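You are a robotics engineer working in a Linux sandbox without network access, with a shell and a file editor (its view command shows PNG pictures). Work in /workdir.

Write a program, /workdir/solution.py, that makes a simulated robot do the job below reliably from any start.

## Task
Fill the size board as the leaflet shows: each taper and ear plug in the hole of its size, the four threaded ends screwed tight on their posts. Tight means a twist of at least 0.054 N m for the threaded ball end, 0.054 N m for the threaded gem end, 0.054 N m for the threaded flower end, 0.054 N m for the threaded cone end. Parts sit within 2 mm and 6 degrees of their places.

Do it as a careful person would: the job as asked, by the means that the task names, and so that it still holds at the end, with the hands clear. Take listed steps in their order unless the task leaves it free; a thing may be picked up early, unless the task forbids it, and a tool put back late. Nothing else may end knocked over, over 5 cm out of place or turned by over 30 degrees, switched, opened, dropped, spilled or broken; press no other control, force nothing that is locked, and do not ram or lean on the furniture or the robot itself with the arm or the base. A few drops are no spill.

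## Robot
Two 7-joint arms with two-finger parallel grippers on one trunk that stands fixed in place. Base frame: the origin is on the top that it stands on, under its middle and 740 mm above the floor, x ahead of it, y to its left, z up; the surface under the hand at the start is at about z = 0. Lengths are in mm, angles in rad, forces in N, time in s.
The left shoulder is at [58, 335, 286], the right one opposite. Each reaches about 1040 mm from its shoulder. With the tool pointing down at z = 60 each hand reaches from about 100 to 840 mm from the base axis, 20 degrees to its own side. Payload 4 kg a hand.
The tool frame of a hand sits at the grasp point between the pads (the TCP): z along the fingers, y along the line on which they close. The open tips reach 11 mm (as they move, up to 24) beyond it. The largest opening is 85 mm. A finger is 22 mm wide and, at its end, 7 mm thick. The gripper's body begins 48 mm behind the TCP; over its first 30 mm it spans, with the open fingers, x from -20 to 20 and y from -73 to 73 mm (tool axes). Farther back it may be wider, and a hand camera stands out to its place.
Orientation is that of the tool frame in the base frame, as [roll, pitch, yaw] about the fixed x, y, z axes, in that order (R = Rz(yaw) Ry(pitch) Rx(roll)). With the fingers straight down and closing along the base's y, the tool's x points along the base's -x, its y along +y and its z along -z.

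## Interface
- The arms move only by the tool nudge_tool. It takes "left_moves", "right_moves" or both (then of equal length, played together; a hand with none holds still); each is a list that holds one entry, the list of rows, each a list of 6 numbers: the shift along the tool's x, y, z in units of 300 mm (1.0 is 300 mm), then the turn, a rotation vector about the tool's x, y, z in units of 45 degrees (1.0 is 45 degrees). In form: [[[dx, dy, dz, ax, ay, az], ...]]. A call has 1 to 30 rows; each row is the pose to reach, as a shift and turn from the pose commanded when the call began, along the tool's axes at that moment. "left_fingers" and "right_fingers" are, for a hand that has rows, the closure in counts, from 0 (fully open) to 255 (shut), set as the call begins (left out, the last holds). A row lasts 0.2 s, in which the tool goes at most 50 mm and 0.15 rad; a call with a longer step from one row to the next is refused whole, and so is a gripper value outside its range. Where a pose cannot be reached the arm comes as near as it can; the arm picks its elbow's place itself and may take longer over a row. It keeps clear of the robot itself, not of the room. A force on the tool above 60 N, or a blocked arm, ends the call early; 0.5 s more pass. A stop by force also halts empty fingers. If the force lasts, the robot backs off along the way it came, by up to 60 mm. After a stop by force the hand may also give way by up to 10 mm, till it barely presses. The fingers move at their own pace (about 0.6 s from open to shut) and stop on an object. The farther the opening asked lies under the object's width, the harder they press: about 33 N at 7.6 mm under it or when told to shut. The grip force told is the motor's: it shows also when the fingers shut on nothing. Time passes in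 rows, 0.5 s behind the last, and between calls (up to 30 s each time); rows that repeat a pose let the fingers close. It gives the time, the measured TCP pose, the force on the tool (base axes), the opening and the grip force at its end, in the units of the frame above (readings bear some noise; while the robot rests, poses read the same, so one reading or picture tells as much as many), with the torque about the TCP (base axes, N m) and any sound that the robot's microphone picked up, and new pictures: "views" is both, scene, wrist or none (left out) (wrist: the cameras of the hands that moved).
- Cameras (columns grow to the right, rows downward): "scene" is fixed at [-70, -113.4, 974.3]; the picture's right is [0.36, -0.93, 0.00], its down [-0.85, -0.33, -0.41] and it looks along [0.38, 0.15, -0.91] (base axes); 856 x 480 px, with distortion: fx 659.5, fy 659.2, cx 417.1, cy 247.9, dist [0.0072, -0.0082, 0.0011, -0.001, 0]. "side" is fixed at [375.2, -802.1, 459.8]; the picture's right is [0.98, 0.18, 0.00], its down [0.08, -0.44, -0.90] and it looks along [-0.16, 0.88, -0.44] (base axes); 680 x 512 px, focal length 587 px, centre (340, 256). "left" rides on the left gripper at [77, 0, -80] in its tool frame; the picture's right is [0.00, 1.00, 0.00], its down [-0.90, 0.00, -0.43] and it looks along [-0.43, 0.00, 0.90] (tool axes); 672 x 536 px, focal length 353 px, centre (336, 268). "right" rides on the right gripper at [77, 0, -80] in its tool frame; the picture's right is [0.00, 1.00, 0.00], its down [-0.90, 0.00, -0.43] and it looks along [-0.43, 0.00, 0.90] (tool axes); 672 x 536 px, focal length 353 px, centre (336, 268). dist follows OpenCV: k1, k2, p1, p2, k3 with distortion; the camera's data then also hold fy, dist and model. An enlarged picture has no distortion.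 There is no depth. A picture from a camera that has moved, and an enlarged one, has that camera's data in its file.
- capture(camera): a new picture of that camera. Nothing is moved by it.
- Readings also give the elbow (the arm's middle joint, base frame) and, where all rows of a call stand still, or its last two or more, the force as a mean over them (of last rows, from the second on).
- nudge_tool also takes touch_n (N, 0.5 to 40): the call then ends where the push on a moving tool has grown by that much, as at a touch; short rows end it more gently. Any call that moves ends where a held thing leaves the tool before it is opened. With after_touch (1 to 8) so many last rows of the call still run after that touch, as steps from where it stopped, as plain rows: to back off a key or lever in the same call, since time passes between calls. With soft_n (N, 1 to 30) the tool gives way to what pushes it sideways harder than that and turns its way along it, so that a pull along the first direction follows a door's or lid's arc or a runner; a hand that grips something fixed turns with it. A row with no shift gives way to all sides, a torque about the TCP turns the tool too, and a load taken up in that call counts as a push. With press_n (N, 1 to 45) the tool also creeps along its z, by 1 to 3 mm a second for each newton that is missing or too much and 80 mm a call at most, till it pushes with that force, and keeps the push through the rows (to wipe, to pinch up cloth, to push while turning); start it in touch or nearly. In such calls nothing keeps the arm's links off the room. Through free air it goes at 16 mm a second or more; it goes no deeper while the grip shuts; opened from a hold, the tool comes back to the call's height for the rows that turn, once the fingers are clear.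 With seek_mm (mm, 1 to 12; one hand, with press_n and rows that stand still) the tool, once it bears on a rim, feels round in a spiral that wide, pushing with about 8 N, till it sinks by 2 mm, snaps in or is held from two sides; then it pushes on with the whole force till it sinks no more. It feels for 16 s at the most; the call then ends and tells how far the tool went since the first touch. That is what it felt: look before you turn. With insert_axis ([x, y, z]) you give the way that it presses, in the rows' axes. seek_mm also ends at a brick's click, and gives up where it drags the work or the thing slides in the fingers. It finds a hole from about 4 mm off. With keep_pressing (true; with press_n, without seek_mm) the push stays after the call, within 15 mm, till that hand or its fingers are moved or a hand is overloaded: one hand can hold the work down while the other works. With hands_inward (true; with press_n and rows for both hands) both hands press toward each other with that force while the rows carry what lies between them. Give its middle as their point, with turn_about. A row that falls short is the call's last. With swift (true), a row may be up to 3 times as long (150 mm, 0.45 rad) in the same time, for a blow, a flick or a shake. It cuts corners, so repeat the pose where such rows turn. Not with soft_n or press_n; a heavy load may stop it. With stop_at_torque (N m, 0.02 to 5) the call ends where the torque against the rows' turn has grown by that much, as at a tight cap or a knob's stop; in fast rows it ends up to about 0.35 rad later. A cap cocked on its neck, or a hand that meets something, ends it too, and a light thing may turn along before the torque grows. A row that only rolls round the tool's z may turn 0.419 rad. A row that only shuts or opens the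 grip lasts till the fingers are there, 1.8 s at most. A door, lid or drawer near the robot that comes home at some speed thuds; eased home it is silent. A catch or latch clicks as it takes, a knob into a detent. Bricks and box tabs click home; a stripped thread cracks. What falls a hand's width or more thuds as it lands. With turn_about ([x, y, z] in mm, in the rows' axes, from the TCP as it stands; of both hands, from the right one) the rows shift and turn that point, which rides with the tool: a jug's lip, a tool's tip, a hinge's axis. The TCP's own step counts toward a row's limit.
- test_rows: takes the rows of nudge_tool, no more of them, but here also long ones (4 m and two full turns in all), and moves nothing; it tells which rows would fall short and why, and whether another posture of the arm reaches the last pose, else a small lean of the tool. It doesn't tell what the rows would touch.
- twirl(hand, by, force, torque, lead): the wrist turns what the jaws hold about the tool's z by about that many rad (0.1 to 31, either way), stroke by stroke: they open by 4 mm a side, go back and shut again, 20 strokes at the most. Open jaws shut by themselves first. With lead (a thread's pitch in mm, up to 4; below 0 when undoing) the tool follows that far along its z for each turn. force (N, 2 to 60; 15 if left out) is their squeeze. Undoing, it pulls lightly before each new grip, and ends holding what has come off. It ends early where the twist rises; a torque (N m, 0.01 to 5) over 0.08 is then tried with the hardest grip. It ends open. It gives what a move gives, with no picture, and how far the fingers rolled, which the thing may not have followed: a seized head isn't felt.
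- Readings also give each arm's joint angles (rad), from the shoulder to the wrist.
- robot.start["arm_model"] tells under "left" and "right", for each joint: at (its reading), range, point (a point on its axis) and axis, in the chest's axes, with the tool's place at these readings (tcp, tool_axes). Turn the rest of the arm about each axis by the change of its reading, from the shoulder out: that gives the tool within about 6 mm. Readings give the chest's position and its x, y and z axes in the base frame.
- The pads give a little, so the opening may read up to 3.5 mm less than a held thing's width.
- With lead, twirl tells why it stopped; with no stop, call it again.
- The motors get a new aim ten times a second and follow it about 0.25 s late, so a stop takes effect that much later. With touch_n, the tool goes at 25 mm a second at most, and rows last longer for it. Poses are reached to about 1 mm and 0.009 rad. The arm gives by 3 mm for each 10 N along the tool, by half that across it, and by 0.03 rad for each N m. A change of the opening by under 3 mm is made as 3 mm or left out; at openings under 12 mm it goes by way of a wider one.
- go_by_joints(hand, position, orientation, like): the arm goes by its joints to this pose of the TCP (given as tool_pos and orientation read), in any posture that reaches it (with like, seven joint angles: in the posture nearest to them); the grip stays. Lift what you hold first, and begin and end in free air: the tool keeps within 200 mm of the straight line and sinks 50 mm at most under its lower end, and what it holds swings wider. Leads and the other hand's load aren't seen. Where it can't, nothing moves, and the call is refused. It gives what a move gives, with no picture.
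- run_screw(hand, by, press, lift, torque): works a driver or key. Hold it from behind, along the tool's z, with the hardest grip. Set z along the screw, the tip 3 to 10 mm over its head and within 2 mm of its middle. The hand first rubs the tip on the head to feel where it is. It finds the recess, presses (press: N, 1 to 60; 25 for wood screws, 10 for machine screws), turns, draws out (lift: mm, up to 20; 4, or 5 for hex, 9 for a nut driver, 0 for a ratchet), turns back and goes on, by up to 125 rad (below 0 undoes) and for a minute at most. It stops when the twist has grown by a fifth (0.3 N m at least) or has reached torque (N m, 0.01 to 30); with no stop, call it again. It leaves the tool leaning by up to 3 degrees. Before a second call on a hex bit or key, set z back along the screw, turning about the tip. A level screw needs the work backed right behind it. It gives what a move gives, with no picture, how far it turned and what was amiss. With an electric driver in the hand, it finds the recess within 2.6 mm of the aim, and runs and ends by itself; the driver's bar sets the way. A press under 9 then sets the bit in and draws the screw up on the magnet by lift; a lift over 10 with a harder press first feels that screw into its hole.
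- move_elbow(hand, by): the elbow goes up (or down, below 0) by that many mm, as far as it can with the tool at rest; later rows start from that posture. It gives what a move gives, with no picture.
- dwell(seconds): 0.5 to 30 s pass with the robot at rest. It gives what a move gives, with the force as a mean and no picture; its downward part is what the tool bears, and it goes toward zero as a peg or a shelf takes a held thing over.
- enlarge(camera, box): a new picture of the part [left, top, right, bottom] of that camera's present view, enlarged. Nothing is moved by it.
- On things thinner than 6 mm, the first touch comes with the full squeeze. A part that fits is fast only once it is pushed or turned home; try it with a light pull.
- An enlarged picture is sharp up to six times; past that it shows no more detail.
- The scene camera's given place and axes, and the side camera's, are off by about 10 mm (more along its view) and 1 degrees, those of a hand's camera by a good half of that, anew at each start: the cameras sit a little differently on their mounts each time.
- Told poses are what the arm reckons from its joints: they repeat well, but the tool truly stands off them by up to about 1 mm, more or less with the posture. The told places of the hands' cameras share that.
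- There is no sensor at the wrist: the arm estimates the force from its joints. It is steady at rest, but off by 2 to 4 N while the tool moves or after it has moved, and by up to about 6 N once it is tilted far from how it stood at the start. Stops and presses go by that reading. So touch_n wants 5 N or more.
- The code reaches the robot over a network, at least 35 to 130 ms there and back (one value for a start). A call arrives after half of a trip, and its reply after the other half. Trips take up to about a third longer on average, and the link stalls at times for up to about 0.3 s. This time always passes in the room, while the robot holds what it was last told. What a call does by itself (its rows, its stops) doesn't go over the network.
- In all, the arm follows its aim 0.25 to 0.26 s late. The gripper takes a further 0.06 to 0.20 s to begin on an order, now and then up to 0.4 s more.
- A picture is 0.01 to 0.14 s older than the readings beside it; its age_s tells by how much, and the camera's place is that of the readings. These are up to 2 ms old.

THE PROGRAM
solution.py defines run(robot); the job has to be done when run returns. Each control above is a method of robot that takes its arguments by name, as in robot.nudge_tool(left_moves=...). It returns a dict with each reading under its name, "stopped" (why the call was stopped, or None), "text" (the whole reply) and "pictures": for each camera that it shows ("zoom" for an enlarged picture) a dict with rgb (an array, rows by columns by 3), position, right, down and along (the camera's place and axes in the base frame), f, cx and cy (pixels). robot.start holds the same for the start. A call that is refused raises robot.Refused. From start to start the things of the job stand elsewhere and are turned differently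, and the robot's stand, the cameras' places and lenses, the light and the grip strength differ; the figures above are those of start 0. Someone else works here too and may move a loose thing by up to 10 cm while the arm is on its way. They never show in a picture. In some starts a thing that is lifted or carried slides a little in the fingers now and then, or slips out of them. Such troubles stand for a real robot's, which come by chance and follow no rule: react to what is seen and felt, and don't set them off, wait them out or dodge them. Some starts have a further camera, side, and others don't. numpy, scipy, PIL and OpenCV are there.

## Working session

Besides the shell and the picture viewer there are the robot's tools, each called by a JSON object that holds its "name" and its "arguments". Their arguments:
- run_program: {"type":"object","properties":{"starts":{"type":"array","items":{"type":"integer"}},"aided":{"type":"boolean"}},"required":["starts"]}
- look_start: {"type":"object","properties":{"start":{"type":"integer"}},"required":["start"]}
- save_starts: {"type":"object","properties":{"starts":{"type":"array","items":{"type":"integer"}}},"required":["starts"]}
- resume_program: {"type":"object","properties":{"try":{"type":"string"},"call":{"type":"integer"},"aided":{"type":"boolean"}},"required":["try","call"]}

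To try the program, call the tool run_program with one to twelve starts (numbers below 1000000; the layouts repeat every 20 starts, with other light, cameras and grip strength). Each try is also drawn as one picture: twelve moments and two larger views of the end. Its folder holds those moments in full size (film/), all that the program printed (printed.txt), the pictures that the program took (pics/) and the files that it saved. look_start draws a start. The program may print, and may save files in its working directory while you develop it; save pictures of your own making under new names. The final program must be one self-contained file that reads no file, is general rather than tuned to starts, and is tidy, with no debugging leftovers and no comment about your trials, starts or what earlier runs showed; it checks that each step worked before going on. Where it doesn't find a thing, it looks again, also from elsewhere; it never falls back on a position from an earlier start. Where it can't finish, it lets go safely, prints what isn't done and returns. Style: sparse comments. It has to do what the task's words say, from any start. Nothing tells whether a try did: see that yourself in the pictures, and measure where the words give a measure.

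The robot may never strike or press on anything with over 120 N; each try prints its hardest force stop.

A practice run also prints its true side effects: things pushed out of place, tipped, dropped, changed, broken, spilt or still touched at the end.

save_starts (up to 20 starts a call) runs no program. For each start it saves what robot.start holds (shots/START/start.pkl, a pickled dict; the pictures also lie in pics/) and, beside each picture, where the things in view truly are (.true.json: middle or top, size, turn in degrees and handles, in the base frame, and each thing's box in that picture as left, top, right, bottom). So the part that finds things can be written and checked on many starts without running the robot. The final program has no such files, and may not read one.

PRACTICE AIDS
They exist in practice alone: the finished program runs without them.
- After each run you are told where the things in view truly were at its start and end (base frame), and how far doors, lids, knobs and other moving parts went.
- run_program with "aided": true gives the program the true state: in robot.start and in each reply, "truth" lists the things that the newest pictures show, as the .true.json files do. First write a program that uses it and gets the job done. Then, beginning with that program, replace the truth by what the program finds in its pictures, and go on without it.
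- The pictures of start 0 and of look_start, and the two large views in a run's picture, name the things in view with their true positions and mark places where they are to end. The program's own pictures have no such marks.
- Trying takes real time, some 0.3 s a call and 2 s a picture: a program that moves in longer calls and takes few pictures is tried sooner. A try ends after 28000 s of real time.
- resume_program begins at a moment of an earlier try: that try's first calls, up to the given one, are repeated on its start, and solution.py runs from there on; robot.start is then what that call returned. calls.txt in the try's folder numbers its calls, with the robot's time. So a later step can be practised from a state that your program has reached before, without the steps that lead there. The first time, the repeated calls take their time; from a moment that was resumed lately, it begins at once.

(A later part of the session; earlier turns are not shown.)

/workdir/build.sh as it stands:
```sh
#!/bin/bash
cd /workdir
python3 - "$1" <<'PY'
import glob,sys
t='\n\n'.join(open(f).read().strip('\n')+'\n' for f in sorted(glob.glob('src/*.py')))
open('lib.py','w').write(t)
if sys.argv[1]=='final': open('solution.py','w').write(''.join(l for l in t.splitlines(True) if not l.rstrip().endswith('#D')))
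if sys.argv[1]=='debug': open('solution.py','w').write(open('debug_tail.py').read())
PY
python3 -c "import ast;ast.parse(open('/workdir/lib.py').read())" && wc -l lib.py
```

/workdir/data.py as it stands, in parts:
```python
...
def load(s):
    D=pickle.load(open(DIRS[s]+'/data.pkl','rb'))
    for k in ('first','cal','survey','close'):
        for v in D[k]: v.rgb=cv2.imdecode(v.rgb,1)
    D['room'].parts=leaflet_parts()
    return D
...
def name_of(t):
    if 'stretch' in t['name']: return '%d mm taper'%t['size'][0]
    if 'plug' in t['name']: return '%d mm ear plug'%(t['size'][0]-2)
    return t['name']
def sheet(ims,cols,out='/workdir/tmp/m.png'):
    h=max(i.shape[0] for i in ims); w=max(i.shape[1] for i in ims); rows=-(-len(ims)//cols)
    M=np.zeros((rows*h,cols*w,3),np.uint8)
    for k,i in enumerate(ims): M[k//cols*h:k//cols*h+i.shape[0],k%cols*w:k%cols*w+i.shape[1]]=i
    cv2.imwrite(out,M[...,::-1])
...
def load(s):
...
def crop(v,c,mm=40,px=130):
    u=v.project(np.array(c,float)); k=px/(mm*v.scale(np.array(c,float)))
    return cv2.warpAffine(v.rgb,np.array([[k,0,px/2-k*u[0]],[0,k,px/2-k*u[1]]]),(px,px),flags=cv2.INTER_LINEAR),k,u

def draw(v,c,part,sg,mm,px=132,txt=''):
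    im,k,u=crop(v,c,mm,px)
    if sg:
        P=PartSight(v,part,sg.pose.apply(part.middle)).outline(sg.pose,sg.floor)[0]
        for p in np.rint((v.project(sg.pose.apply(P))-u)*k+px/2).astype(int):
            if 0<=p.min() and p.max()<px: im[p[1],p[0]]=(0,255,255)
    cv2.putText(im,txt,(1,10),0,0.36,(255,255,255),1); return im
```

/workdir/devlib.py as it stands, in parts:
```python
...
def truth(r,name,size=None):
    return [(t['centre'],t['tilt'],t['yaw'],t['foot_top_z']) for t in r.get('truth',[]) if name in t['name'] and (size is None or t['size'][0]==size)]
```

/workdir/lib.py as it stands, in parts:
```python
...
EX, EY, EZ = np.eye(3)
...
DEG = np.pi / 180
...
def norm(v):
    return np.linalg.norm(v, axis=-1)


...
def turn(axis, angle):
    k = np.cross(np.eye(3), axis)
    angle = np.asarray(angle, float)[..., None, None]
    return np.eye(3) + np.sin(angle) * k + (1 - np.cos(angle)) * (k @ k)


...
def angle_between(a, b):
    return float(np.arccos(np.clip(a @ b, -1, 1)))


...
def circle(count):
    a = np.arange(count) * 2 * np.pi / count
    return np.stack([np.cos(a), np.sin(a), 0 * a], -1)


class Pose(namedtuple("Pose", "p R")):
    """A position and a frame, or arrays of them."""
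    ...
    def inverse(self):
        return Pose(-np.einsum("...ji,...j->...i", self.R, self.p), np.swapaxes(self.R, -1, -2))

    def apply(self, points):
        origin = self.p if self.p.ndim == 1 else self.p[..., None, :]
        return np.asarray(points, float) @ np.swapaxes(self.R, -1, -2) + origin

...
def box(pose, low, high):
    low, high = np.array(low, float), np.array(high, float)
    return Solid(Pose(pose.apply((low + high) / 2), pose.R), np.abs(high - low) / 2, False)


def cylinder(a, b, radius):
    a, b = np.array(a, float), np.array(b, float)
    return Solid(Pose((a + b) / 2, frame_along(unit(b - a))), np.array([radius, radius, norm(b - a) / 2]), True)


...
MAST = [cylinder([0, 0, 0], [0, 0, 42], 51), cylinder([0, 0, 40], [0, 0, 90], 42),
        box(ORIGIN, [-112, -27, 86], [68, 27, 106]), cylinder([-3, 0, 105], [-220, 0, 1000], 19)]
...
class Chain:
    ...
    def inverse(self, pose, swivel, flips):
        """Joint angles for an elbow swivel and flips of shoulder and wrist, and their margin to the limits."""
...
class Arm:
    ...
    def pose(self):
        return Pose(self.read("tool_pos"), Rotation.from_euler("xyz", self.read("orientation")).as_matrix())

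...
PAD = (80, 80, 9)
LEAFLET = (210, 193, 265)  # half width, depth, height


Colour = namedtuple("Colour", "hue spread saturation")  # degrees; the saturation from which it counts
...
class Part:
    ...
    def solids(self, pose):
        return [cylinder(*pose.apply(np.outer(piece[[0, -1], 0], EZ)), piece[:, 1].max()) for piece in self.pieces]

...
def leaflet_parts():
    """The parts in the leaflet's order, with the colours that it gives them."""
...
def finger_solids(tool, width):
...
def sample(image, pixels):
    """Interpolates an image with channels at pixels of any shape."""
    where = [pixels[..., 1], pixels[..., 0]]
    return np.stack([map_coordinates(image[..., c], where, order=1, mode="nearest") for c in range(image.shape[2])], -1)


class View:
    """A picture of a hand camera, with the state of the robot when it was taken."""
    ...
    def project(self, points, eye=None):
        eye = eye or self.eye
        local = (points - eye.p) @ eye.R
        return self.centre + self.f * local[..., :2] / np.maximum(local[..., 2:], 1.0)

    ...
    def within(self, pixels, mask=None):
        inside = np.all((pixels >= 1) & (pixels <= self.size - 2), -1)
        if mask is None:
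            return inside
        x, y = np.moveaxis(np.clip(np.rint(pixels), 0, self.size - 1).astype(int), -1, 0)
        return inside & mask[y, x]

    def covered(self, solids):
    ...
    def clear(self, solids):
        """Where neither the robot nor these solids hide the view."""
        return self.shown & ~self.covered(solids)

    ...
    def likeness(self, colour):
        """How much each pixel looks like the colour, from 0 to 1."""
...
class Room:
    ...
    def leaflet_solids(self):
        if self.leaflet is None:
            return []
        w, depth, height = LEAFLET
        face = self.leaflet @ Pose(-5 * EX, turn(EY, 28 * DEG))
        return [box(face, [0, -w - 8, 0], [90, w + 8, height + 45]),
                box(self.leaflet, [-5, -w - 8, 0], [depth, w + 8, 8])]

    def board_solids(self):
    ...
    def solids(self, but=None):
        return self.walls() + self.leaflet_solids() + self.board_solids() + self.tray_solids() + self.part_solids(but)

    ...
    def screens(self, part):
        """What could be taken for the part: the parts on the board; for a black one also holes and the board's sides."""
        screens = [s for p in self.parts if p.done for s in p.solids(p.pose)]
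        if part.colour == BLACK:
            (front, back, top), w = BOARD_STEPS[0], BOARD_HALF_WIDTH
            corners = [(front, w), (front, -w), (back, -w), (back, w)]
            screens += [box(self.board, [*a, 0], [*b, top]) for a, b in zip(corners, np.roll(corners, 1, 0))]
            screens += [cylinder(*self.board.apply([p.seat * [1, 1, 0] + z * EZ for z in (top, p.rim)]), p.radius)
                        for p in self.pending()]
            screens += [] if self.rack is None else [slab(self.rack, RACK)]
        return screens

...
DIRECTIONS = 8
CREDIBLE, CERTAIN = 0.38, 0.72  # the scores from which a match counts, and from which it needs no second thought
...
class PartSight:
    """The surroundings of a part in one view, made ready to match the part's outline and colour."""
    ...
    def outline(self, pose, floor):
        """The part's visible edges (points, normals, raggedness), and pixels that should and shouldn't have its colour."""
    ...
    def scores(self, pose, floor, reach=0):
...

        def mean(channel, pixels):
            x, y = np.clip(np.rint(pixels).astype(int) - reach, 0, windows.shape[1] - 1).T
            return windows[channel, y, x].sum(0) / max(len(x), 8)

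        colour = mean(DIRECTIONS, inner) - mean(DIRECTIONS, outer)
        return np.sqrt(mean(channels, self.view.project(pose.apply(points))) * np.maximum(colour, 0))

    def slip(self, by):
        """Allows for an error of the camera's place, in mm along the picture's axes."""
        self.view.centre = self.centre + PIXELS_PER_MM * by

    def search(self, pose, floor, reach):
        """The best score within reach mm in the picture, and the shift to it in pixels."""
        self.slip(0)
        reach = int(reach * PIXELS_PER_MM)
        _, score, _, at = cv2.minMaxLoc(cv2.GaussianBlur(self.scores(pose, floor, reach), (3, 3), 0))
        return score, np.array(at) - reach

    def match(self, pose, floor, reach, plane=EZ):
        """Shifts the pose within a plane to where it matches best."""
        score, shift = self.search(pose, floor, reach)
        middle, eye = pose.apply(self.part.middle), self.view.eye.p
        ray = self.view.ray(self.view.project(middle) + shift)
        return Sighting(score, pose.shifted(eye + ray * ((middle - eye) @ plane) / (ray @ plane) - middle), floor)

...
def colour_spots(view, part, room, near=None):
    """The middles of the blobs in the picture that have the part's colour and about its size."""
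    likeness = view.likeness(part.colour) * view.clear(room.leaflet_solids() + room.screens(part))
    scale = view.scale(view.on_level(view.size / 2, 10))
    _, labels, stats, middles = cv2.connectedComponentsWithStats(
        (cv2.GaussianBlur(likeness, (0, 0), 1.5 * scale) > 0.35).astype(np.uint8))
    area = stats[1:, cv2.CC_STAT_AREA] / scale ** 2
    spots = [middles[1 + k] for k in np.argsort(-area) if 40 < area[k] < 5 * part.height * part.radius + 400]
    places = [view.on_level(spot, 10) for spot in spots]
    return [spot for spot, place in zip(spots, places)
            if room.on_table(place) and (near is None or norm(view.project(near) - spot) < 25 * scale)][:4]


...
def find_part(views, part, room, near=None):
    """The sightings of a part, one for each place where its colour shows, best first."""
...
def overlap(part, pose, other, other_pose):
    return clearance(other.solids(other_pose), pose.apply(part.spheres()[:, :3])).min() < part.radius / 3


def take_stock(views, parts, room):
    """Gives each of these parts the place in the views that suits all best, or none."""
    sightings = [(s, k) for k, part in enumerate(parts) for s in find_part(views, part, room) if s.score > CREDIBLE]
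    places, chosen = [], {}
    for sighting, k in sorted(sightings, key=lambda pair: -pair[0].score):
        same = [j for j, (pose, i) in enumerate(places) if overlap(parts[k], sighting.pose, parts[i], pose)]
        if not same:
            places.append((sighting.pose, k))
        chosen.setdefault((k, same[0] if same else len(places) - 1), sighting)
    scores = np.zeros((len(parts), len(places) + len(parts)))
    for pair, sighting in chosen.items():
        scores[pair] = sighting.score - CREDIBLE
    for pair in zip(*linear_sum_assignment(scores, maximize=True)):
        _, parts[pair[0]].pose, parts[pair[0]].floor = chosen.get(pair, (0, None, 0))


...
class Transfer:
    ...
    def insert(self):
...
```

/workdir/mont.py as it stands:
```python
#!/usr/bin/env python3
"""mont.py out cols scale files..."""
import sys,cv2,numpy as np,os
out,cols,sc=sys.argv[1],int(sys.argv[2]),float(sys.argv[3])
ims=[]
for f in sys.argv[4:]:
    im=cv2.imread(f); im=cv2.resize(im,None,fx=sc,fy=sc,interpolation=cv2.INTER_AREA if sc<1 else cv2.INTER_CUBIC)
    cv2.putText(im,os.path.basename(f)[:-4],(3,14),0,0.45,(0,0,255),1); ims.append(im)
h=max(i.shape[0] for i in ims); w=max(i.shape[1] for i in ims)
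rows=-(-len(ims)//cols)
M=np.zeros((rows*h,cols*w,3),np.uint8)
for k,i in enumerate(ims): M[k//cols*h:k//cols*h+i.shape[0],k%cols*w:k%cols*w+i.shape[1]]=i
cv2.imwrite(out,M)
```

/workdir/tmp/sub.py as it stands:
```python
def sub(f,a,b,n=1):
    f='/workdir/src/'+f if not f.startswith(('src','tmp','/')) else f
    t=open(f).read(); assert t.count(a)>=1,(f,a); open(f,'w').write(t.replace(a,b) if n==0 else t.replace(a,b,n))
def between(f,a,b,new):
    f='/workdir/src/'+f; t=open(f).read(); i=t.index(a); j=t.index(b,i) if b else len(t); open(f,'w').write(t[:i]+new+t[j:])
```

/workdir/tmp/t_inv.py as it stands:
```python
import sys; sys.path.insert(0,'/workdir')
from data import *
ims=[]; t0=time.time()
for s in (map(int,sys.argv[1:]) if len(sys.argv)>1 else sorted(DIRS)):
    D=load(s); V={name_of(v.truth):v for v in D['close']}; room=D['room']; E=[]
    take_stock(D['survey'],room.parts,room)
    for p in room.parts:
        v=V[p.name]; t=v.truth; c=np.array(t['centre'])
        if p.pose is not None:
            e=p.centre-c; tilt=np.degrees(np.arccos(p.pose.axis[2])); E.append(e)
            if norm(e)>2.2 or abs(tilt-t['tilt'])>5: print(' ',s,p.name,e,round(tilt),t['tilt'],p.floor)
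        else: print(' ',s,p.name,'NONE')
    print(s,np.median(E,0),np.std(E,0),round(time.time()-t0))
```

```bash
cd /workdir; sed -n '/PART threaded gem/,$p' runs/023_start771/trace.txt | cut -c1-170 | head -70; grep -n -B6 -A6 "left the tool" runs/023_start771/log.txt | cut -c1-200 | head -30; cat tmp/pics_at.py; python3 tmp/stats.py 023
```

```text
PART threaded gem end 1189
  seen 2 0.76 [ 417.7 -475.2    8. ] 0 0
  plan right board angle 0 pitch 0 open 29 cost 1.9 [250. -55. 126.]
  near 0.83 [-0.4 -0.2 -0. ]
  grip 15.6 15.4 [-0.2  0.3  0.4]
  held [0.77, 0.78] [ 0.6  0.  -0.3] [ 0.   2.4 -0. ] w 15.6
Setback with the threaded gem end: stopped (right hand): the held thing left the tool; the commanded pose is now the measured one.
PART threaded gem end 1233
  dump 12 inspect
Setback with the threaded gem end: it isn't found.
PART threaded gem end 1437
Setback with the threaded gem end: it isn't found.
PART threaded flower end 1641
  seen 2 0.74 [146.2 -93.9   7.2] 0 0
  plan left board angle 0 pitch 0 open 31 cost 2.9 [ 250. -105.  126.]
  near 0.79 [ 1.3 -0.4 -0. ]
  grip 18.4 17.2 [-0.3  0.4  0.1]
  held [0.89, 0.9] [ 0.3 -0.1 -0.2] [-0.  2. -0.] w 18.4
  board 0.97 [0.5 0.3 0. ]
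  held [0.89, 0.89] [-0.   0.1 -0. ] [ 0.   0.2 -0. ] w 18.4
  board 0.99 [ 0.3 -0.7  0. ]
  held [0.91, 0.91] [-0.4  0.   0. ] [-0.  -1.2  0. ] w 18.4
  touch [-0.1 -0.1  2.6] [ 4.1 -0.8 -0.3]
  press [-0.1 -0.1  2.5] [2.9 1.7 7.7]
  twirl 16.755 6 [-0.1  1.2 26.6] None
  twirl 2.094 3 [-0.7  0.8 26.5] the twist at the wrist rose to the torque asked for
  twirl 0.279 2 [-0.9  1.5 26. ] the twist at the wrist rose to the torque asked for
  board 0.99 [-0.6  0.6  0. ]
PART threaded cone end 1821
  seen 2 0.74 [ 164.2 -400.8   14.2] 102 9
  plan right standing angle 52 pitch 20 open 28 cost 19.2 [ 430. -464.   57.]
  near 0.57 [-2.4  2.   0. ]
  grip 13.6 14.1 [0.  0.3 0.2]
  held [0.64, 0.63] [-0.   0.1  1.4] [-0.  10.7 -0. ] w 13.6
  held [0.64, 0.65] [-0.6 -0.   0.1] [ 0.   1.2 -0. ] w 13.6
  down [-0.1 -0.6 -4.3] [-1.   0.3  4.1]
PART threaded cone end 1880
  seen 2 0.93 [ 430.1 -450.    10.8] 0 0
  plan right board angle 0 pitch 0 open 28 cost 3.2 [ 250. -155.  126.]
  near 0.91 [ 0.3 -0.2  0. ]
  grip 13.6 14.1 [-0.1  0.1 -0.1]
  held [0.65, 0.65] [-0.5 -0.  -0.3] [-0.  -1.7  0. ] w 13.6
  board 1.0 [-0.9  0.5  0. ]
  held [0.7, 0.7] [-0.1 -0.1  0. ] [ 0.  -0.3 -0. ] w 13.6
  board 0.99 [0.  0.3 0. ]
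  held [0.76, 0.76] [ 0. -0.  0.] [ 0.   0.1 -0. ] w 13.6
  touch [-0.3 -0.2  2.1] [ 0.7 -1.3  3.1]
  press [-0.4 -0.1  2.1] [ 0.2 -1.9  9.7]
  twirl 15.882 6 [-0.4 -0.3 25.3] None
  twirl 2.705 3 [-0.7 -0.  26.4] the twist at the wrist rose to the torque asked for
  twirl 0.035 2 [-0.6 -0.1 26.4] the twist at the wrist rose to the torque asked for
  board 1.0 [ 0.1 -0.1  0. ]
  board 1.0 [ 0.1 -0.4  0. ]
  check 12 mm taper 0.87 0.87
  dump 13 seat
  check 14 mm taper 0.68 0.68
  dump 14 seat
  check 16 mm taper 0.85 0.85
  dump 15 seat
  check 18 mm taper 0.13 0.26
  dump 16 seat
  check 20 mm taper 0.58 0.66
  dump 17 seat
  check 12 mm ear plug 0.86 0.86
  dump 18 seat
  check 14 mm ear plug 0.89 0.89
  dump 19 seat
  check 16 mm ear plug 0.92 0.92
  dump 20 seat
  check 18 mm ear plug 0.91 0.91
620-  grip 15.6 15.4 [-0.2  0.3  0.4]
621-1223.1 nudge_tool right {} [417.5, -475.7, 30.6] [3.14, 0.0, 0.44] F [-1.0, -0.6, -0.7] w 15.6 
622-1224.5 nudge_tool right {} [417.3, -475.7, 61.0] [3.14, 0.0, 0.44] F [-1.2, -1.3, -1.4] w 15.6 
623-1225.6 dwell right {'seconds': 0.5} [417.2, -475.7, 60.7] [3.14, 0.0, 0.44] F [-1.3, -1.3, -1.5] w 15.6 
624-  held [0.77, 0.78] [ 0.6  0.  -0.3] [ 0.   2.4 -0. ] w 15.6
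625-1227.2 go_by_joints right {} [417.2, -475.9, 131.7] [3.14, 0.0, 0.44] F [-0.5, -1.2, -1.0] w 15.6 
626:1229.3 go_by_joints right {} [394.7, -212.2, 141.1] [-3.121, 0.002, 1.443] F [-0.7, -1.8, 0.2] w 0.0 stopped (right hand): the held thing left the tool; the commanded pose is now the measured one
627-1230.3 nudge_tool right {} [394.6, -213.7, 141.4] [-3.121, 0.0, 1.44] F [-0.6, -1.1, 0.4] w 0.0 
628-1231.7 nudge_tool right {'right_fingers': 182} [394.6, -213.7, 141.3] [-3.121, 0.0, 1.44] F [-0.6, -1.2, 0.4] w 24.0 
629-1232.7 nudge_tool right {} [394.6, -213.6, 151.2] [-3.121, 0.0, 1.44] F [-0.8, -1.4, -1.6] w 24.0 
630:Setback with the threaded gem end: stopped (right hand): the held thing left the tool; the commanded pose is now the measured one.
631-PART threaded gem end 1233
632-1236.2 go_by_joints right {} [398.0, -230.3, 139.8] [-2.972, 0.117, 0.149] F [-1.4, 1.1, 0.2] w 24.0 
633-1239.5 go_by_joints right {} [401.5, -245.4, 116.1] [-3.138, 0.355, -1.178] F [-1.3, 0.9, 0.1] w 24.0 
634-1240.6 dwell right {'seconds': 0.5} [401.4, -245.3, 116.0] [-3.138, 0.355, -1.176] F [-1.2, 1.0, 0.3] w 24.0 
635-1242.8 go_by_joints right {} [401.7, -228.0, 140.1] [-3.098, 0.262, -0.471] F [0.1, -1.3, 0.0] w 24.0 
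636-1246.9 go_by_joints right {} [400.5, -177.2, 145.7] [-3.14, 0.347, 1.569] F [-1.9, -2.1, 0.5] w 24.0 
import sys,glob,os,json
d,t0,t1=sys.argv[1],float(sys.argv[2]),float(sys.argv[3])
calls=[l.split() for l in open(d+'/calls.txt')]
ts=[float(c[1]) for c in calls if c[3] in('capture','enlarge')]
fs=sorted(glob.glob(d+'/pics/*.png'),key=lambda f:int(f.split('/')[-1].split('_')[0]))[-len(ts):]
out=[f for f,t in zip(fs,ts) if t0<=t<=t1]
print([t for t in ts if t0<=t<=t1])
os.system(f'python3 mont.py tmp/o.png {sys.argv[4] if len(sys.argv)>4 else 3} {sys.argv[5] if len(sys.argv)>5 else 0.6} '+' '.join(out))
263 917 threaded ball end standing down [ 0.1  0.1 -3.4] [-1.9 -3.2  3.3]
771 1821 threaded cone end standing held [0.64, 0.63] [-0.   0.1  1.4] [-0.  10.7 -0. ] w 13.6 was 13.6
771 1821 threaded cone end standing down [-0.1 -0.6 -4.3] [-1.   0.3  4.1]
771 2524 threaded gem end standing held [0.4, 0.39] [-1.5  0.1  0.7] [-0.1 -8.8 -0. ] w 14.8 was 14.8
('end', 'press') 32 xy [0.3 0.6 0.8] z [1.7 1.9 2.3 2.7 2.9]
('end', 'touch') 32 xy [0.4 0.6 1. ] z [1.8 2.  2.4 2.8 4.8]
('plug', 'press') 40 xy [0.4 0.8 1.1] z [-0.6 -0.   0.3  0.6  5.4]
('plug', 'seek') 1 xy [1.7 1.7 1.7] z [0.2 0.2 0.2 0.2 0.2]
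('plug', 'touch') 40 xy [0.3 0.6 1. ] z [-0.4  0.1  0.4  1.3  5.6]
('taper', 'press') 40 xy [0.4 0.7 0.8] z [-0.5 -0.4 -0.   0.2  0.3]
('taper', 'touch') 40 xy [0.3 0.6 0.7] z [-0.5 -0.3  0.1  0.4 13.4]
12 mm ear plug 17 min [0.85, 0.86] gap [0.0, 0.0]
12 mm taper 17 min [0.74, 0.78] gap [0.0, 0.0]
14 mm ear plug 17 min [0.79, 0.88] gap [0.0, 0.0]
14 mm taper 17 min [0.49, 0.54] gap [0.03, 0.04]
16 mm ear plug 17 min [0.88, 0.88] gap [0.0, 0.0]
16 mm taper 17 min [0.81, 0.82] gap [0.01, 0.02]
18 mm ear plug 17 min [0.87, 0.88] gap [0.0, 0.0]
18 mm taper 19 min [0.13, 0.13] gap [0.11, 0.13]
20 mm ear plug 17 min [0.87, 0.88] gap [0.0, 0.0]
20 mm taper 17 min [0.57, 0.58] gap [0.08, 0.08]
```

```bash
cd /workdir; sed -n '/PART threaded gem/,$p' runs/023_start771/trace.txt | cut -c1-170 | grep -v "check\|dump.*seat" | sed -n '42,80p'; grep -h "Looking\|REFUSED" runs/023_*/trace.txt; grep -c "zoom\|right\|left" /dev/null; python3 tmp/pics_at.py runs/023_start771 1233 1437 5 0.38
```

```text
  held [0.65, 0.65] [-0.5 -0.  -0.3] [-0.  -1.7  0. ] w 13.6
  board 1.0 [-0.9  0.5  0. ]
  held [0.7, 0.7] [-0.1 -0.1  0. ] [ 0.  -0.3 -0. ] w 13.6
  board 0.99 [0.  0.3 0. ]
  held [0.76, 0.76] [ 0. -0.  0.] [ 0.   0.1 -0. ] w 13.6
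  touch [-0.3 -0.2  2.1] [ 0.7 -1.3  3.1]
  press [-0.4 -0.1  2.1] [ 0.2 -1.9  9.7]
  twirl 15.882 6 [-0.4 -0.3 25.3] None
  twirl 2.705 3 [-0.7 -0.  26.4] the twist at the wrist rose to the torque asked for
  twirl 0.035 2 [-0.6 -0.1 26.4] the twist at the wrist rose to the torque asked for
  board 1.0 [ 0.1 -0.1  0. ]
  board 1.0 [ 0.1 -0.4  0. ]
  board 1.0 [-0.4  0.2  0. ]
PART threaded gem end 2047
Setback with the threaded gem end: it was elsewhere.
PART threaded gem end 2238
  seen 3 0.57 [ 477.3 -137.9    8.5] 127 0
  plan right aside angle 127 pitch 127 open 33 cost 38.2 [ 424. -462.   58.]
  near 0.84 [-0.1 -0.1  0. ]
  grip 18.8 18.6 [-0.1 -0.2 -0.1]
  down [ 0.5 -0.  -0.5] [-0.2 -0.6  0.8]
PART threaded gem end 2316
  dump 24 inspect
Setback with the threaded gem end: it was elsewhere.
PART threaded gem end 2524
  seen 3 0.42 [ 431.1 -456.5    8.5] 125 0
  plan right standing angle 70 pitch 21 open 29 cost 21.1 [ 430. -434.   55.]
  near 0.66 [ 0.3 -0.1 -0. ]
  grip 14.8 15.4 [-0.4 -0.1  0.4]
  held [0.4, 0.39] [-1.5  0.1  0.7] [-0.1 -8.8 -0. ] w 14.8
  dump 25 held
  held [0.32, 0.31] [-0.5 -0.2  0.4] [-0.  -0.6  0. ] w 14.8
  dump 26 held
  down [ 0.5  0.1 -1.3] [ 0.4 -2.   1.1]
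PART threaded gem end 2593
  seen 2 0.81 [ 430.9 -446.7    8. ] 0 0
  plan right board angle 0 pitch 0 open 29 cost 2.1 [249. -55. 126.]
  near 0.88 [-0.2  0.6 -0. ]
  grip 15.6 15.4 [0.3 0.1 0.5]
REFUSED it found no way there; nothing moved
0
[1240.7, 1249.2, 1269.8, 1278.3, 1285.2, 1293.1, 1303.7, 1311.2, 1321.6, 1332.9, 1340.0, 1362.7, 1373.5, 1382.1, 1390.2, 1400.0, 1410.2, 1417.9, 1428.3]
```

View /workdir/tmp/o.png

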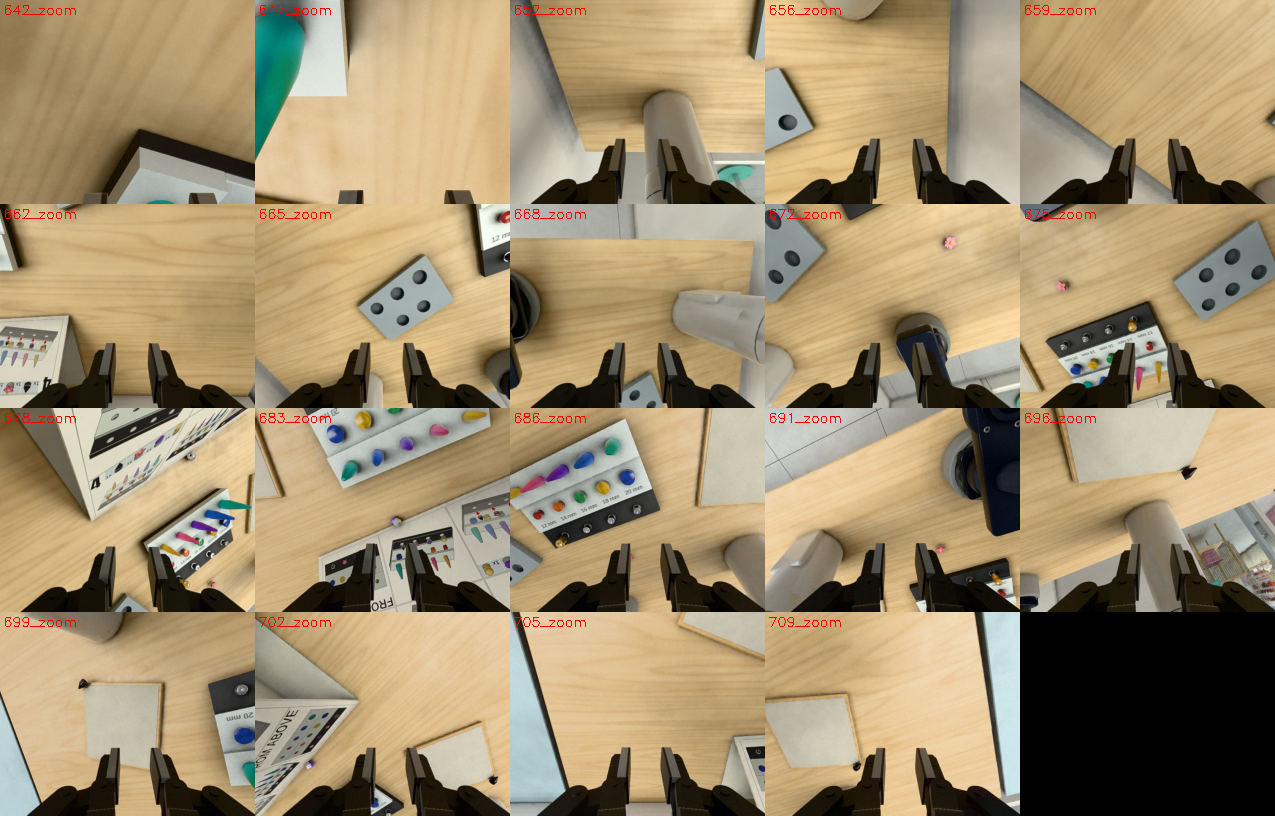

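```bash
cd /workdir; cat runs/023_start771/pics/683_zoom.json; ls runs/023_start771/*.pkl | tr '\n' ' '; cat > tmp/replay.py <<'E'
"""Views rebuilt from a run's pictures; cameras and room from its dumps."""
import sys,glob,json,gzip,pickle,re; sys.path.insert(0,'/workdir')
from data import *
import lib
lib.dump=lambda *a: None
def undump(d,n): return pickle.load(gzip.open(glob.glob(f'{d}/dump_{n:03d}_*')[0]))
def cameras(d):
    cams={}
    for f in sorted(glob.glob(d+'/dump_*')):
        o=pickle.load(gzip.open(f))[0]
        for v in (o if isinstance(o,list) else [o]): cams[tuple(v.camera.told.p.round(3))+tuple(v.camera.mount.p.round(3))]=v.camera
        if len(cams)==2: break
    return list(cams.values())
def readings(d):
    out=[]; hand={}
    for l in open(d+'/log.txt'):
        m=re.match(r'([\d.]+) (\w+) (left|right) \{.*?\} \[(.*?)\] \[(.*?)\] F .* w ([\d.]+)',l)
        if m: out.append((float(m[1]),m[3],Pose(np.array(m[4].split(','),float),Rotation.from_euler('xyz',np.array(m[5].split(','),float)).as_matrix()),float(m[6])))
    return out
def views(d,t0,t1,cams):
    calls=[l.split() for l in open(d+'/calls.txt')]; R=readings(d)
    ts=[float(c[1]) for c in calls if c[3] in('capture','enlarge')]
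    fs=sorted(glob.glob(d+'/pics/*.png'),key=lambda f:int(f.split('/')[-1].split('_')[0]))[-len(ts):]
    V=[]
    for f,t in zip(fs,ts):
        if not t0<=t<=t1: continue
        J=json.load(open(f[:-3]+'json')); _,hand,tool,w=[r for r in R if r[0]<=t+0.05][-1]
        v=View.__new__(View); v.tool=tool; v.file=f; v.hand=hand
        v.camera=cams[hand] if isinstance(cams,dict) else min(cams,key=lambda c:norm((tool@c.told).R[:,2]-J['along']))
        v.rgb=cv2.imread(f)[...,::-1].copy(); v.f=J['f']; v.centre=np.array([J['cx'],J['cy']])-0.5; v.size=np.array(v.rgb.shape[1::-1])
        v.level=float(np.percentile(v.rgb.max(-1),70))/255
        v.shown=~v.covered(MAST+[cylinder([58,s*335,0],[58,s*335,330],48) for s in (1,-1)]+finger_solids(tool,w)); V.append(v)
    return V
E
cat > tmp/t_771.py <<'E'
import sys; sys.path.insert(0,'/workdir/tmp')
from replay import *
d='/workdir/runs/023_start771'
V0,part,room=undump(d,12); part=[p for p in room.parts if p.name==part.name][0]
cams=cameras(d); print(len(cams))
c=np.array([477.3,-137.9,8.5]); print(room.leaflet.inverse().apply(c))
ims=[]
for t0,t1 in ((1260,1437),(1437,1641),(2047,2238)):
    V=views(d,t0,t1,{'left':cams[0],'right':V0[0].camera} if cams[0] is not V0[0].camera else cams)
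    for v in V:
        if v.within(v.project(c),v.shown):
            like=v.likeness(part.colour); cl=v.clear(room.leaflet_solids()+room.screens(part))
            im,k,u=crop(v,c,50,150); w=copy.copy(v); w.rgb=(np.dstack([like,like,cl*.5])*255).astype(np.uint8); ims+= [im,crop(w,c,50,150)[0]]
            print(v.file[-12:],len(colour_spots(v,part,room,c)))
    print([(round(s.score,2),s.pose.apply(part.middle).round()) for s in find_part(V,part,room)])
sheet(ims,8)
E
python3 tmp/t_771.py
```

```text
{"position": [326.0, -95.7, 285.9], "right": [0.3841, 0.9233, -0.0013], "down": [0.7957, -0.3304, 0.5077], "along": [0.4684, -0.1959, -0.8615], "f": 463.6, "cx": 336.1, "cy": 314.3, "age_s": 0.018}runs/023_start771/dump_001_seat.pkl runs/023_start771/dump_002_seat.pkl runs/023_start771/dump_003_seat.pkl runs/023_start771/dump_004_seat.pkl runs/023_start771/dump_005_seat.pkl runs/023_start771/dump_006_seat.pkl runs/023_start771/dump_007_seat.pkl runs/023_start771/dump_008_seat.pkl runs/023_start771/dump_009_seat.pkl runs/023_start771/dump_010_seat.pkl runs/023_start771/dump_011_held.pkl runs/023_start771/dump_012_inspect.pkl runs/023_start771/dump_013_seat.pkl runs/023_start771/dump_014_seat.pkl runs/023_start771/dump_015_seat.pkl runs/023_start771/dump_016_seat.pkl runs/023_start771/dump_017_seat.pkl runs/023_start771/dump_018_seat.pkl runs/023_start771/dump_019_seat.pkl runs/023_start771/dump_020_seat.pkl runs/023_start771/dump_021_seat.pkl runs/023_start771/dump_022_seat.pkl runs/023_start771/dump_023_seat.pkl runs/023_start771/dump_024_inspect.pkl runs/023_start771/dump_025_held.pkl runs/023_start771/dump_026_held.pkl runs/023_start771/dump_027_seat.pkl runs/023_start771/dump_028_seat.pkl runs/023_start771/dump_029_seat.pkl runs/023_start771/dump_030_seat.pkl runs/023_start771/dump_031_seat.pkl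 runs/023_start771/dump_032_seat.pkl runs/023_start771/dump_033_seat.pkl runs/023_start771/dump_034_seat.pkl runs/023_start771/dump_035_seat.pkl runs/023_start771/dump_036_seat.pkl runs/023_start771/dump_037_seat.pkl 2
[ -6.78 -22.48   8.5 ]
678_zoom.png 0
683_zoom.png 0
[(np.float64(0.49), array([355., -80.,  29.]))]
749_zoom.png 1
[(np.float64(0.42), array([ 477., -138.,    8.]))]
906_zoom.png 0
942_zoom.png 1
945_zoom.png 0
[(np.float64(0.55), array([ 477., -138.,    8.]))]
```

View /workdir/tmp/m.png

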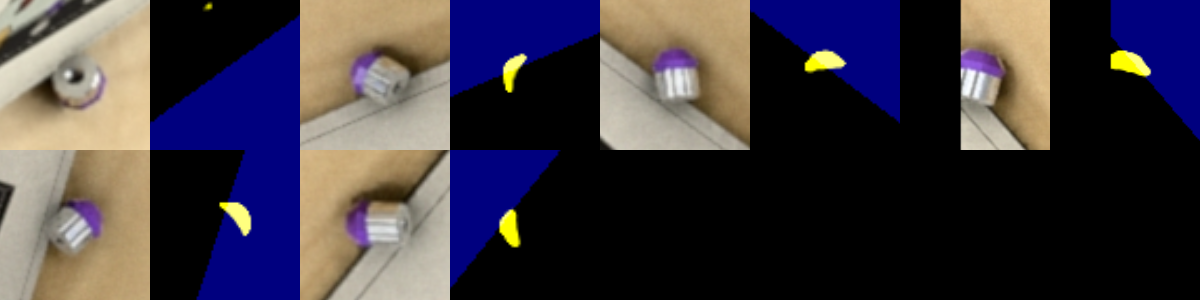

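```bash
cd /workdir; cat > tmp/t_771b.py <<'E'
import sys; sys.path.insert(0,'/workdir/tmp')
from replay import *
d='/workdir/runs/023_start771'
V,part,room=undump(d,24); part=[p for p in room.parts if p.name==part.name][0]
print(part.centre, len(V))
cams={'right':V[0].camera,'left':[c for c in cameras(d) if norm(c.mount.p-V[0].camera.mount.p)>1e-6][0]}
ims=[]
def show(V,part,c):
    F=find_part(V,part,room,c); print([(round(s.score,2),s.pose.apply(part.middle).round(),round(angle_between(s.pose.axis,EZ)/DEG)) for s in F])
    for v in V:
        print(len(colour_spots(v,part,room,c)),end=' ')
        like=v.likeness(part.colour); w=copy.copy(v); w.rgb=(np.dstack([like]*3)*255).astype(np.uint8)
        ims.append(draw(v,c,part,F[0] if F else None,36,200)); ims.append(draw(w,c,part,F[0] if F else None,36,200))
        if F:
            S=PartSight(v,part,c); sc,sh=S.search(F[0].pose,0,2); S.slip(sh/3); p,n,_,i,o=S.outline(F[0].pose,0)
            f=lambda px:sample(S.colour[...,None],px).mean()
            print('score',round(sc,2),'in',round(f(i),2),len(i),'out',round(f(o),2),len(o))
show(V,part,np.array([431.1,-456.5,8.5]))
show(views(d,2524,2556,cams)[:3],part,np.array([431.1,-456.5,8.5]))
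show(views(d,2238,2280,cams)[:3],part,np.array([477.3,-137.9,8.5]))
sheet(ims,6)
E
python3 tmp/t_771b.py
```

```text
[ 430.   -456.4     8.64] 3
[(np.float64(0.2), array([ 430., -457.,    8.]), 125)]
1 score 0.54 in 0.78 18 out 0.08 100
1 score 0.43 in 0.56 27 out 0.06 93
0 score 0.09 in 0.05 24 out 0.0 99
[(np.float64(0.66), array([ 431., -456.,    8.]), 125)]
0 score 0.0 in 0.0 52 out 0.0 200
1 score 0.69 in 0.82 26 out 0.0 93
1 score 0.72 in 0.89 24 out 0.0 96
[(np.float64(0.65), array([ 477., -138.,    8.]), 126)]
0 score 0.0 in 0.0 64 out 0.0 100
1 score 0.68 in 0.66 44 out 0.0 76
1 score 0.75 in 0.88 22 out 0.0 99
```

View /workdir/tmp/m.png

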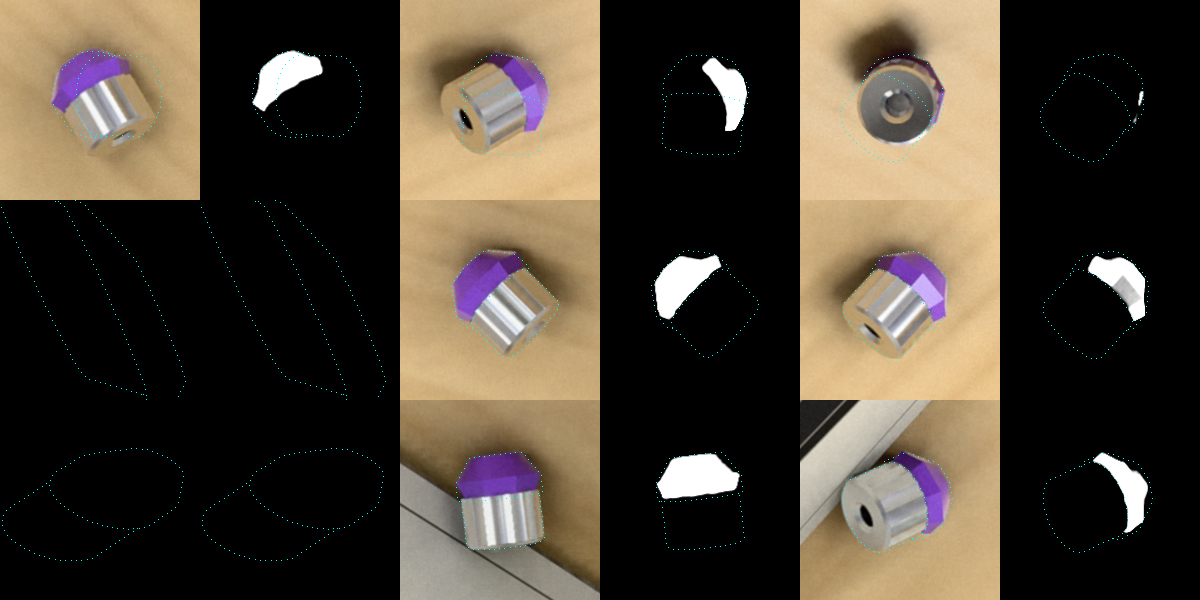

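```bash
cd /workdir; python3 tmp/t_inv.py > tmp/inv_before.txt 2>&1; python3 - <<'E'
import sys; sys.path.insert(0,'tmp')
from sub import *
f='src/55_room.py'
sub(f,'''        w, depth, height = LEAFLET
        face = self.leaflet @ Pose(-5 * EX, turn(EY, 28 * DEG))
        return [box(face, [0, -w - 8, 0], [90, w + 8, height + 45]),
                box(self.leaflet, [-5, -w - 8, 0], [depth, w + 8, 8])]
''','''        w, depth, height = LEAFLET
        return [box(self.leaflet @ LEAFLET_FACE, [-4.5, -w - 8, -2], [85, w + 8, height + 43]),
                box(self.leaflet, [-5, -w - 8, 0], [depth, w + 8, 8])]
''')
sub(f,'''        """What could be taken for the part: the parts on the board; for a black one also holes and the board's sides."""
        screens = [s for p in self.parts if p.done for s in p.solids(p.pose)]
''','''        """What could be taken for the part: the leaflet's print and the seated parts; if it is black, more."""
        screens = [s for p in self.parts if p.done for s in p.solids(p.pose)]
        screens.append(box(self.leaflet @ LEAFLET_FACE, [0, -LEAFLET[0] - 5, 10], [1, LEAFLET[0] + 5, LEAFLET[2] + 43]))
''')
f='src/30_parts.py'
sub(f,'''LEAFLET = (210, 193, 265)  # half width, depth, height
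''','''LEAFLET = (210, 193, 265)  # half width, depth, height
LEAFLET_FACE = Pose(np.zeros(3), turn(EY, 28 * DEG))
''')
f='src/60_find.py'
sub(f,'view.clear(room.leaflet_solids() + room.screens(part))','view.clear(room.screens(part))')
sub(f,'''if 40 < area[k] < 5 * part.height * part.radius + 400]''','''if 0.2 < area[k] / (part.height * part.radius) < 8]''')
sub(f,'''        def mean(channel, pixels):
            x, y = np.clip(np.rint(pixels).astype(int) - reach, 0, windows.shape[1] - 1).T
            return windows[channel, y, x].sum(0) / max(len(x), 8)

        colour = mean(DIRECTIONS, inner) - mean(DIRECTIONS, outer)
''','''        def mean(channel, pixels, unseen=0.0):
            x, y = np.clip(np.rint(pixels).astype(int) - reach, 0, windows.shape[1] - 1).T
            return (windows[channel, y, x].sum(0) + unseen * max(12 - len(x), 0)) / max(len(x), 12)

        colour = mean(DIRECTIONS, inner, 0.3) - mean(DIRECTIONS, outer)
''')
sub(f,'''    sightings = [(s, k) for k, part in enumerate(parts) for s in find_part(views, part, room) if s.score > CREDIBLE]
''','''    sightings = [(s, k) for k, part in enumerate(parts) for s in find_part(views, part, room)
                 if s.score > CREDIBLE and not any(overlap(part, s.pose, p, p.pose) for p in room.parts if p.done)]
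''')
E
python3 - <<'E'
import sys; sys.path.insert(0,'/workdir')
from lib import *
for p in leaflet_parts(): print(p.name, round(0.2*p.height*p.radius), round(8*p.height*p.radius), round(5*p.height*p.radius+400))
E
cat tmp/inv_before.txt
```

```text
12 mm taper 77 3068 2318
14 mm taper 94 3770 2756
16 mm taper 113 4519 3224
18 mm taper 133 5326 3729
20 mm taper 154 6178 4261
12 mm ear plug 28 1120 1100
14 mm ear plug 32 1280 1200
16 mm ear plug 36 1440 1300
18 mm ear plug 40 1600 1400
20 mm ear plug 44 1760 1500
threaded ball end 33 1317 1223
threaded gem end 25 986 1016
threaded flower end 25 984 1015
threaded cone end 31 1224 1165
  0 14 mm taper [-1.03 -0.48 -3.78] 0 0 0
0 [0.12 0.43 0.02] [0.62 0.55 1.01] 26
1 [-0.18  0.36  0.03] [0.52 0.35 0.3 ] 41
  2 12 mm taper [ 1.28 -2.14 -0.5 ] 1 0 16
  2 16 mm taper [ 1.73 -3.07 -0.25] 3 0 16
  2 18 mm taper [ 0.66 -2.58  0.41] 2 0 16
  2 threaded ball end [1.12 3.79 0.4 ] 88 88 0
2 [ 0.32 -0.7   0.02] [0.67 1.59 0.25] 63
  3 12 mm taper [ -40.26 -621.25   -4.51] 0 0 0
  3 14 mm taper [-1.54  1.58  0.1 ] 0 0 16
  3 16 mm taper [-0.22 -2.36 -0.27] 0 0 16
  3 18 mm ear plug [97.   99.21 -0.5 ] 86 0 0
  3 threaded ball end [-57.49 528.15   7.98] 0 88 16
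  3 threaded cone end [-0.25 -4.38 -0.3 ] 114 115 0
3 [-0.23  0.17  0.02] [ 32.   219.54   2.45] 83
  4 14 mm ear plug [-1.81  1.79  0.01] 0 0 0
4 [-0.89 -0.03  0.02] [0.58 0.85 0.26] 98
  5 16 mm taper [ 0.74 -3.09 -0.27] 1 0 16
5 [ 0.35 -0.13  0.03] [0.43 0.96 0.23] 118
  6 threaded cone end [-3.63  3.46  4.87] 0 115 0
6 [0.29 0.63 0.03] [1.15 0.91 1.27] 131
7 [ 0.03 -0.31  0.03] [0.43 0.6  0.25] 151
  8 threaded ball end [1.24 1.98 0.39] 88 87 0
8 [ 0.26 -0.01  0.02] [0.79 0.7  0.25] 168
13 [-0.31  0.17  0.06] [0.49 0.53 0.26] 189
  14 18 mm taper [ 1.69 -2.36  0.41] 2 0 16
  14 12 mm ear plug [ 0.52 -2.59  0.07] 0 0 9
  14 14 mm ear plug [ 0.17 -2.23  0.78] 89 86 0
  14 18 mm ear plug [ 0.63 -2.41  0.08] 0 0 0
  14 20 mm ear plug [-0.31 -2.69  0.05] 0 0 0
  14 threaded flower end [-0.54 -2.35  0.21] 0 0 9
14 [ 0.48 -1.62  0.07] [0.54 1.21 0.33] 213
```

```bash
cd /workdir; python3 - <<'E'
import sys; sys.path.insert(0,'tmp')
from sub import *
sub('src/60_find.py','''if 0.2 < area[k] / (part.height * part.radius) < 8]''','''if 20 < area[k] < 5 * part.height * part.radius + 400]''')
E
./build.sh; python3 tmp/t_771.py; python3 tmp/t_771b.py; cat > tmp/t_3.py <<'E'
import sys; sys.path.insert(0,'/workdir')
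from data import *
D=load(3); room=D['room']; T={name_of(v.truth):np.array(v.truth['centre']) for v in D['close']}
ims=[]
for p in room.parts:
    if p.name in('12 mm taper','18 mm ear plug','threaded ball end'):
        print(p.name,T[p.name],[(round(float(s.score),2),s.pose.apply(p.middle).round().tolist()) for s in find_part(D['survey'],p,room)])
p=room.parts[0]
for v in D['survey']:
    im=v.rgb.copy(); im[v.likeness(p.colour)>0.5]=(255,0,255)
    for s in colour_spots(v,p,room): cv2.circle(im,tuple(int(a) for a in s),14,(0,255,0),2)
    ims.append(cv2.resize(im,None,fx=.48,fy=.48,interpolation=cv2.INTER_AREA))
sheet(ims,4)
E
python3 tmp/t_3.py
```

```text
1961 lib.py
2
[ -6.78 -22.48   8.5 ]
678_zoom.png 0
683_zoom.png 1
[(np.float64(0.49), array([355., -80.,  29.])), (np.float64(0.45), array([ 476., -138.,    9.]))]
749_zoom.png 1
[(np.float64(0.42), array([ 477., -138.,    8.]))]
906_zoom.png 1
942_zoom.png 1
945_zoom.png 1
[(np.float64(0.55), array([ 477., -138.,    8.]))]
[ 430.   -456.4     8.64] 3
[(np.float64(0.61), array([ 431., -456.,    8.]), 125)]
1 score 0.73 in 0.98 24 out 0.0 95
1 score 0.72 in 0.8 24 out 0.0 99
0 score 0.47 in nan 0 out 0.0 101
[(np.float64(0.66), array([ 431., -456.,    8.]), 125)]
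0 score 0.0 in 0.0 52 out 0.0 200
1 score 0.69 in 0.82 26 out 0.0 93
1 score 0.72 in 0.89 24 out 0.0 96
[(np.float64(0.65), array([ 477., -138.,    8.]), 126)]
0 score 0.0 in 0.0 64 out 0.0 100
1 score 0.68 in 0.66 44 out 0.0 76
1 score 0.76 in 0.82 22 out 0.0 99
12 mm taper [343. 241.  37.] [(0.52, [303.0, -380.0, 32.0]), (0.38, [342.0, 244.0, 49.0]), (0.34, [379.0, 284.0, 6.0]), (0.27, [381.0, -55.0, 6.0]), (0.27, [540.0, 153.0, 6.0]), (0.1, [276.0, 84.0, 6.0]), (0.05, [401.0, -283.0, 32.0])]
18 mm ear plug [ 301. -384.   10.] [(0.65, [300.0, -384.0, 10.0]), (0.55, [398.0, -285.0, 9.0]), (0.53, [342.0, 241.0, 15.0]), (0.26, [195.0, -380.0, 10.0])]
threaded ball end [ 400. -286.    7.] [(0.57, [343.0, 242.0, 15.0]), (0.57, [399.0, -286.0, 7.0]), (0.43, [305.0, -381.0, 7.0]), (0.32, [194.0, -380.0, 7.0]), (0.31, [362.0, 292.0, 14.0]), (0.3, [386.0, -47.0, 22.0])]/workdir/tmp/t_771b.py:16: RuntimeWarning: Mean of empty slice.
  f=lambda px:sample(S.colour[...,None],px).mean()
numpy/_core/_methods.py:144: RuntimeWarning: invalid value encountered in divide
  ret = ret.dtype.type(ret / rcount)
```

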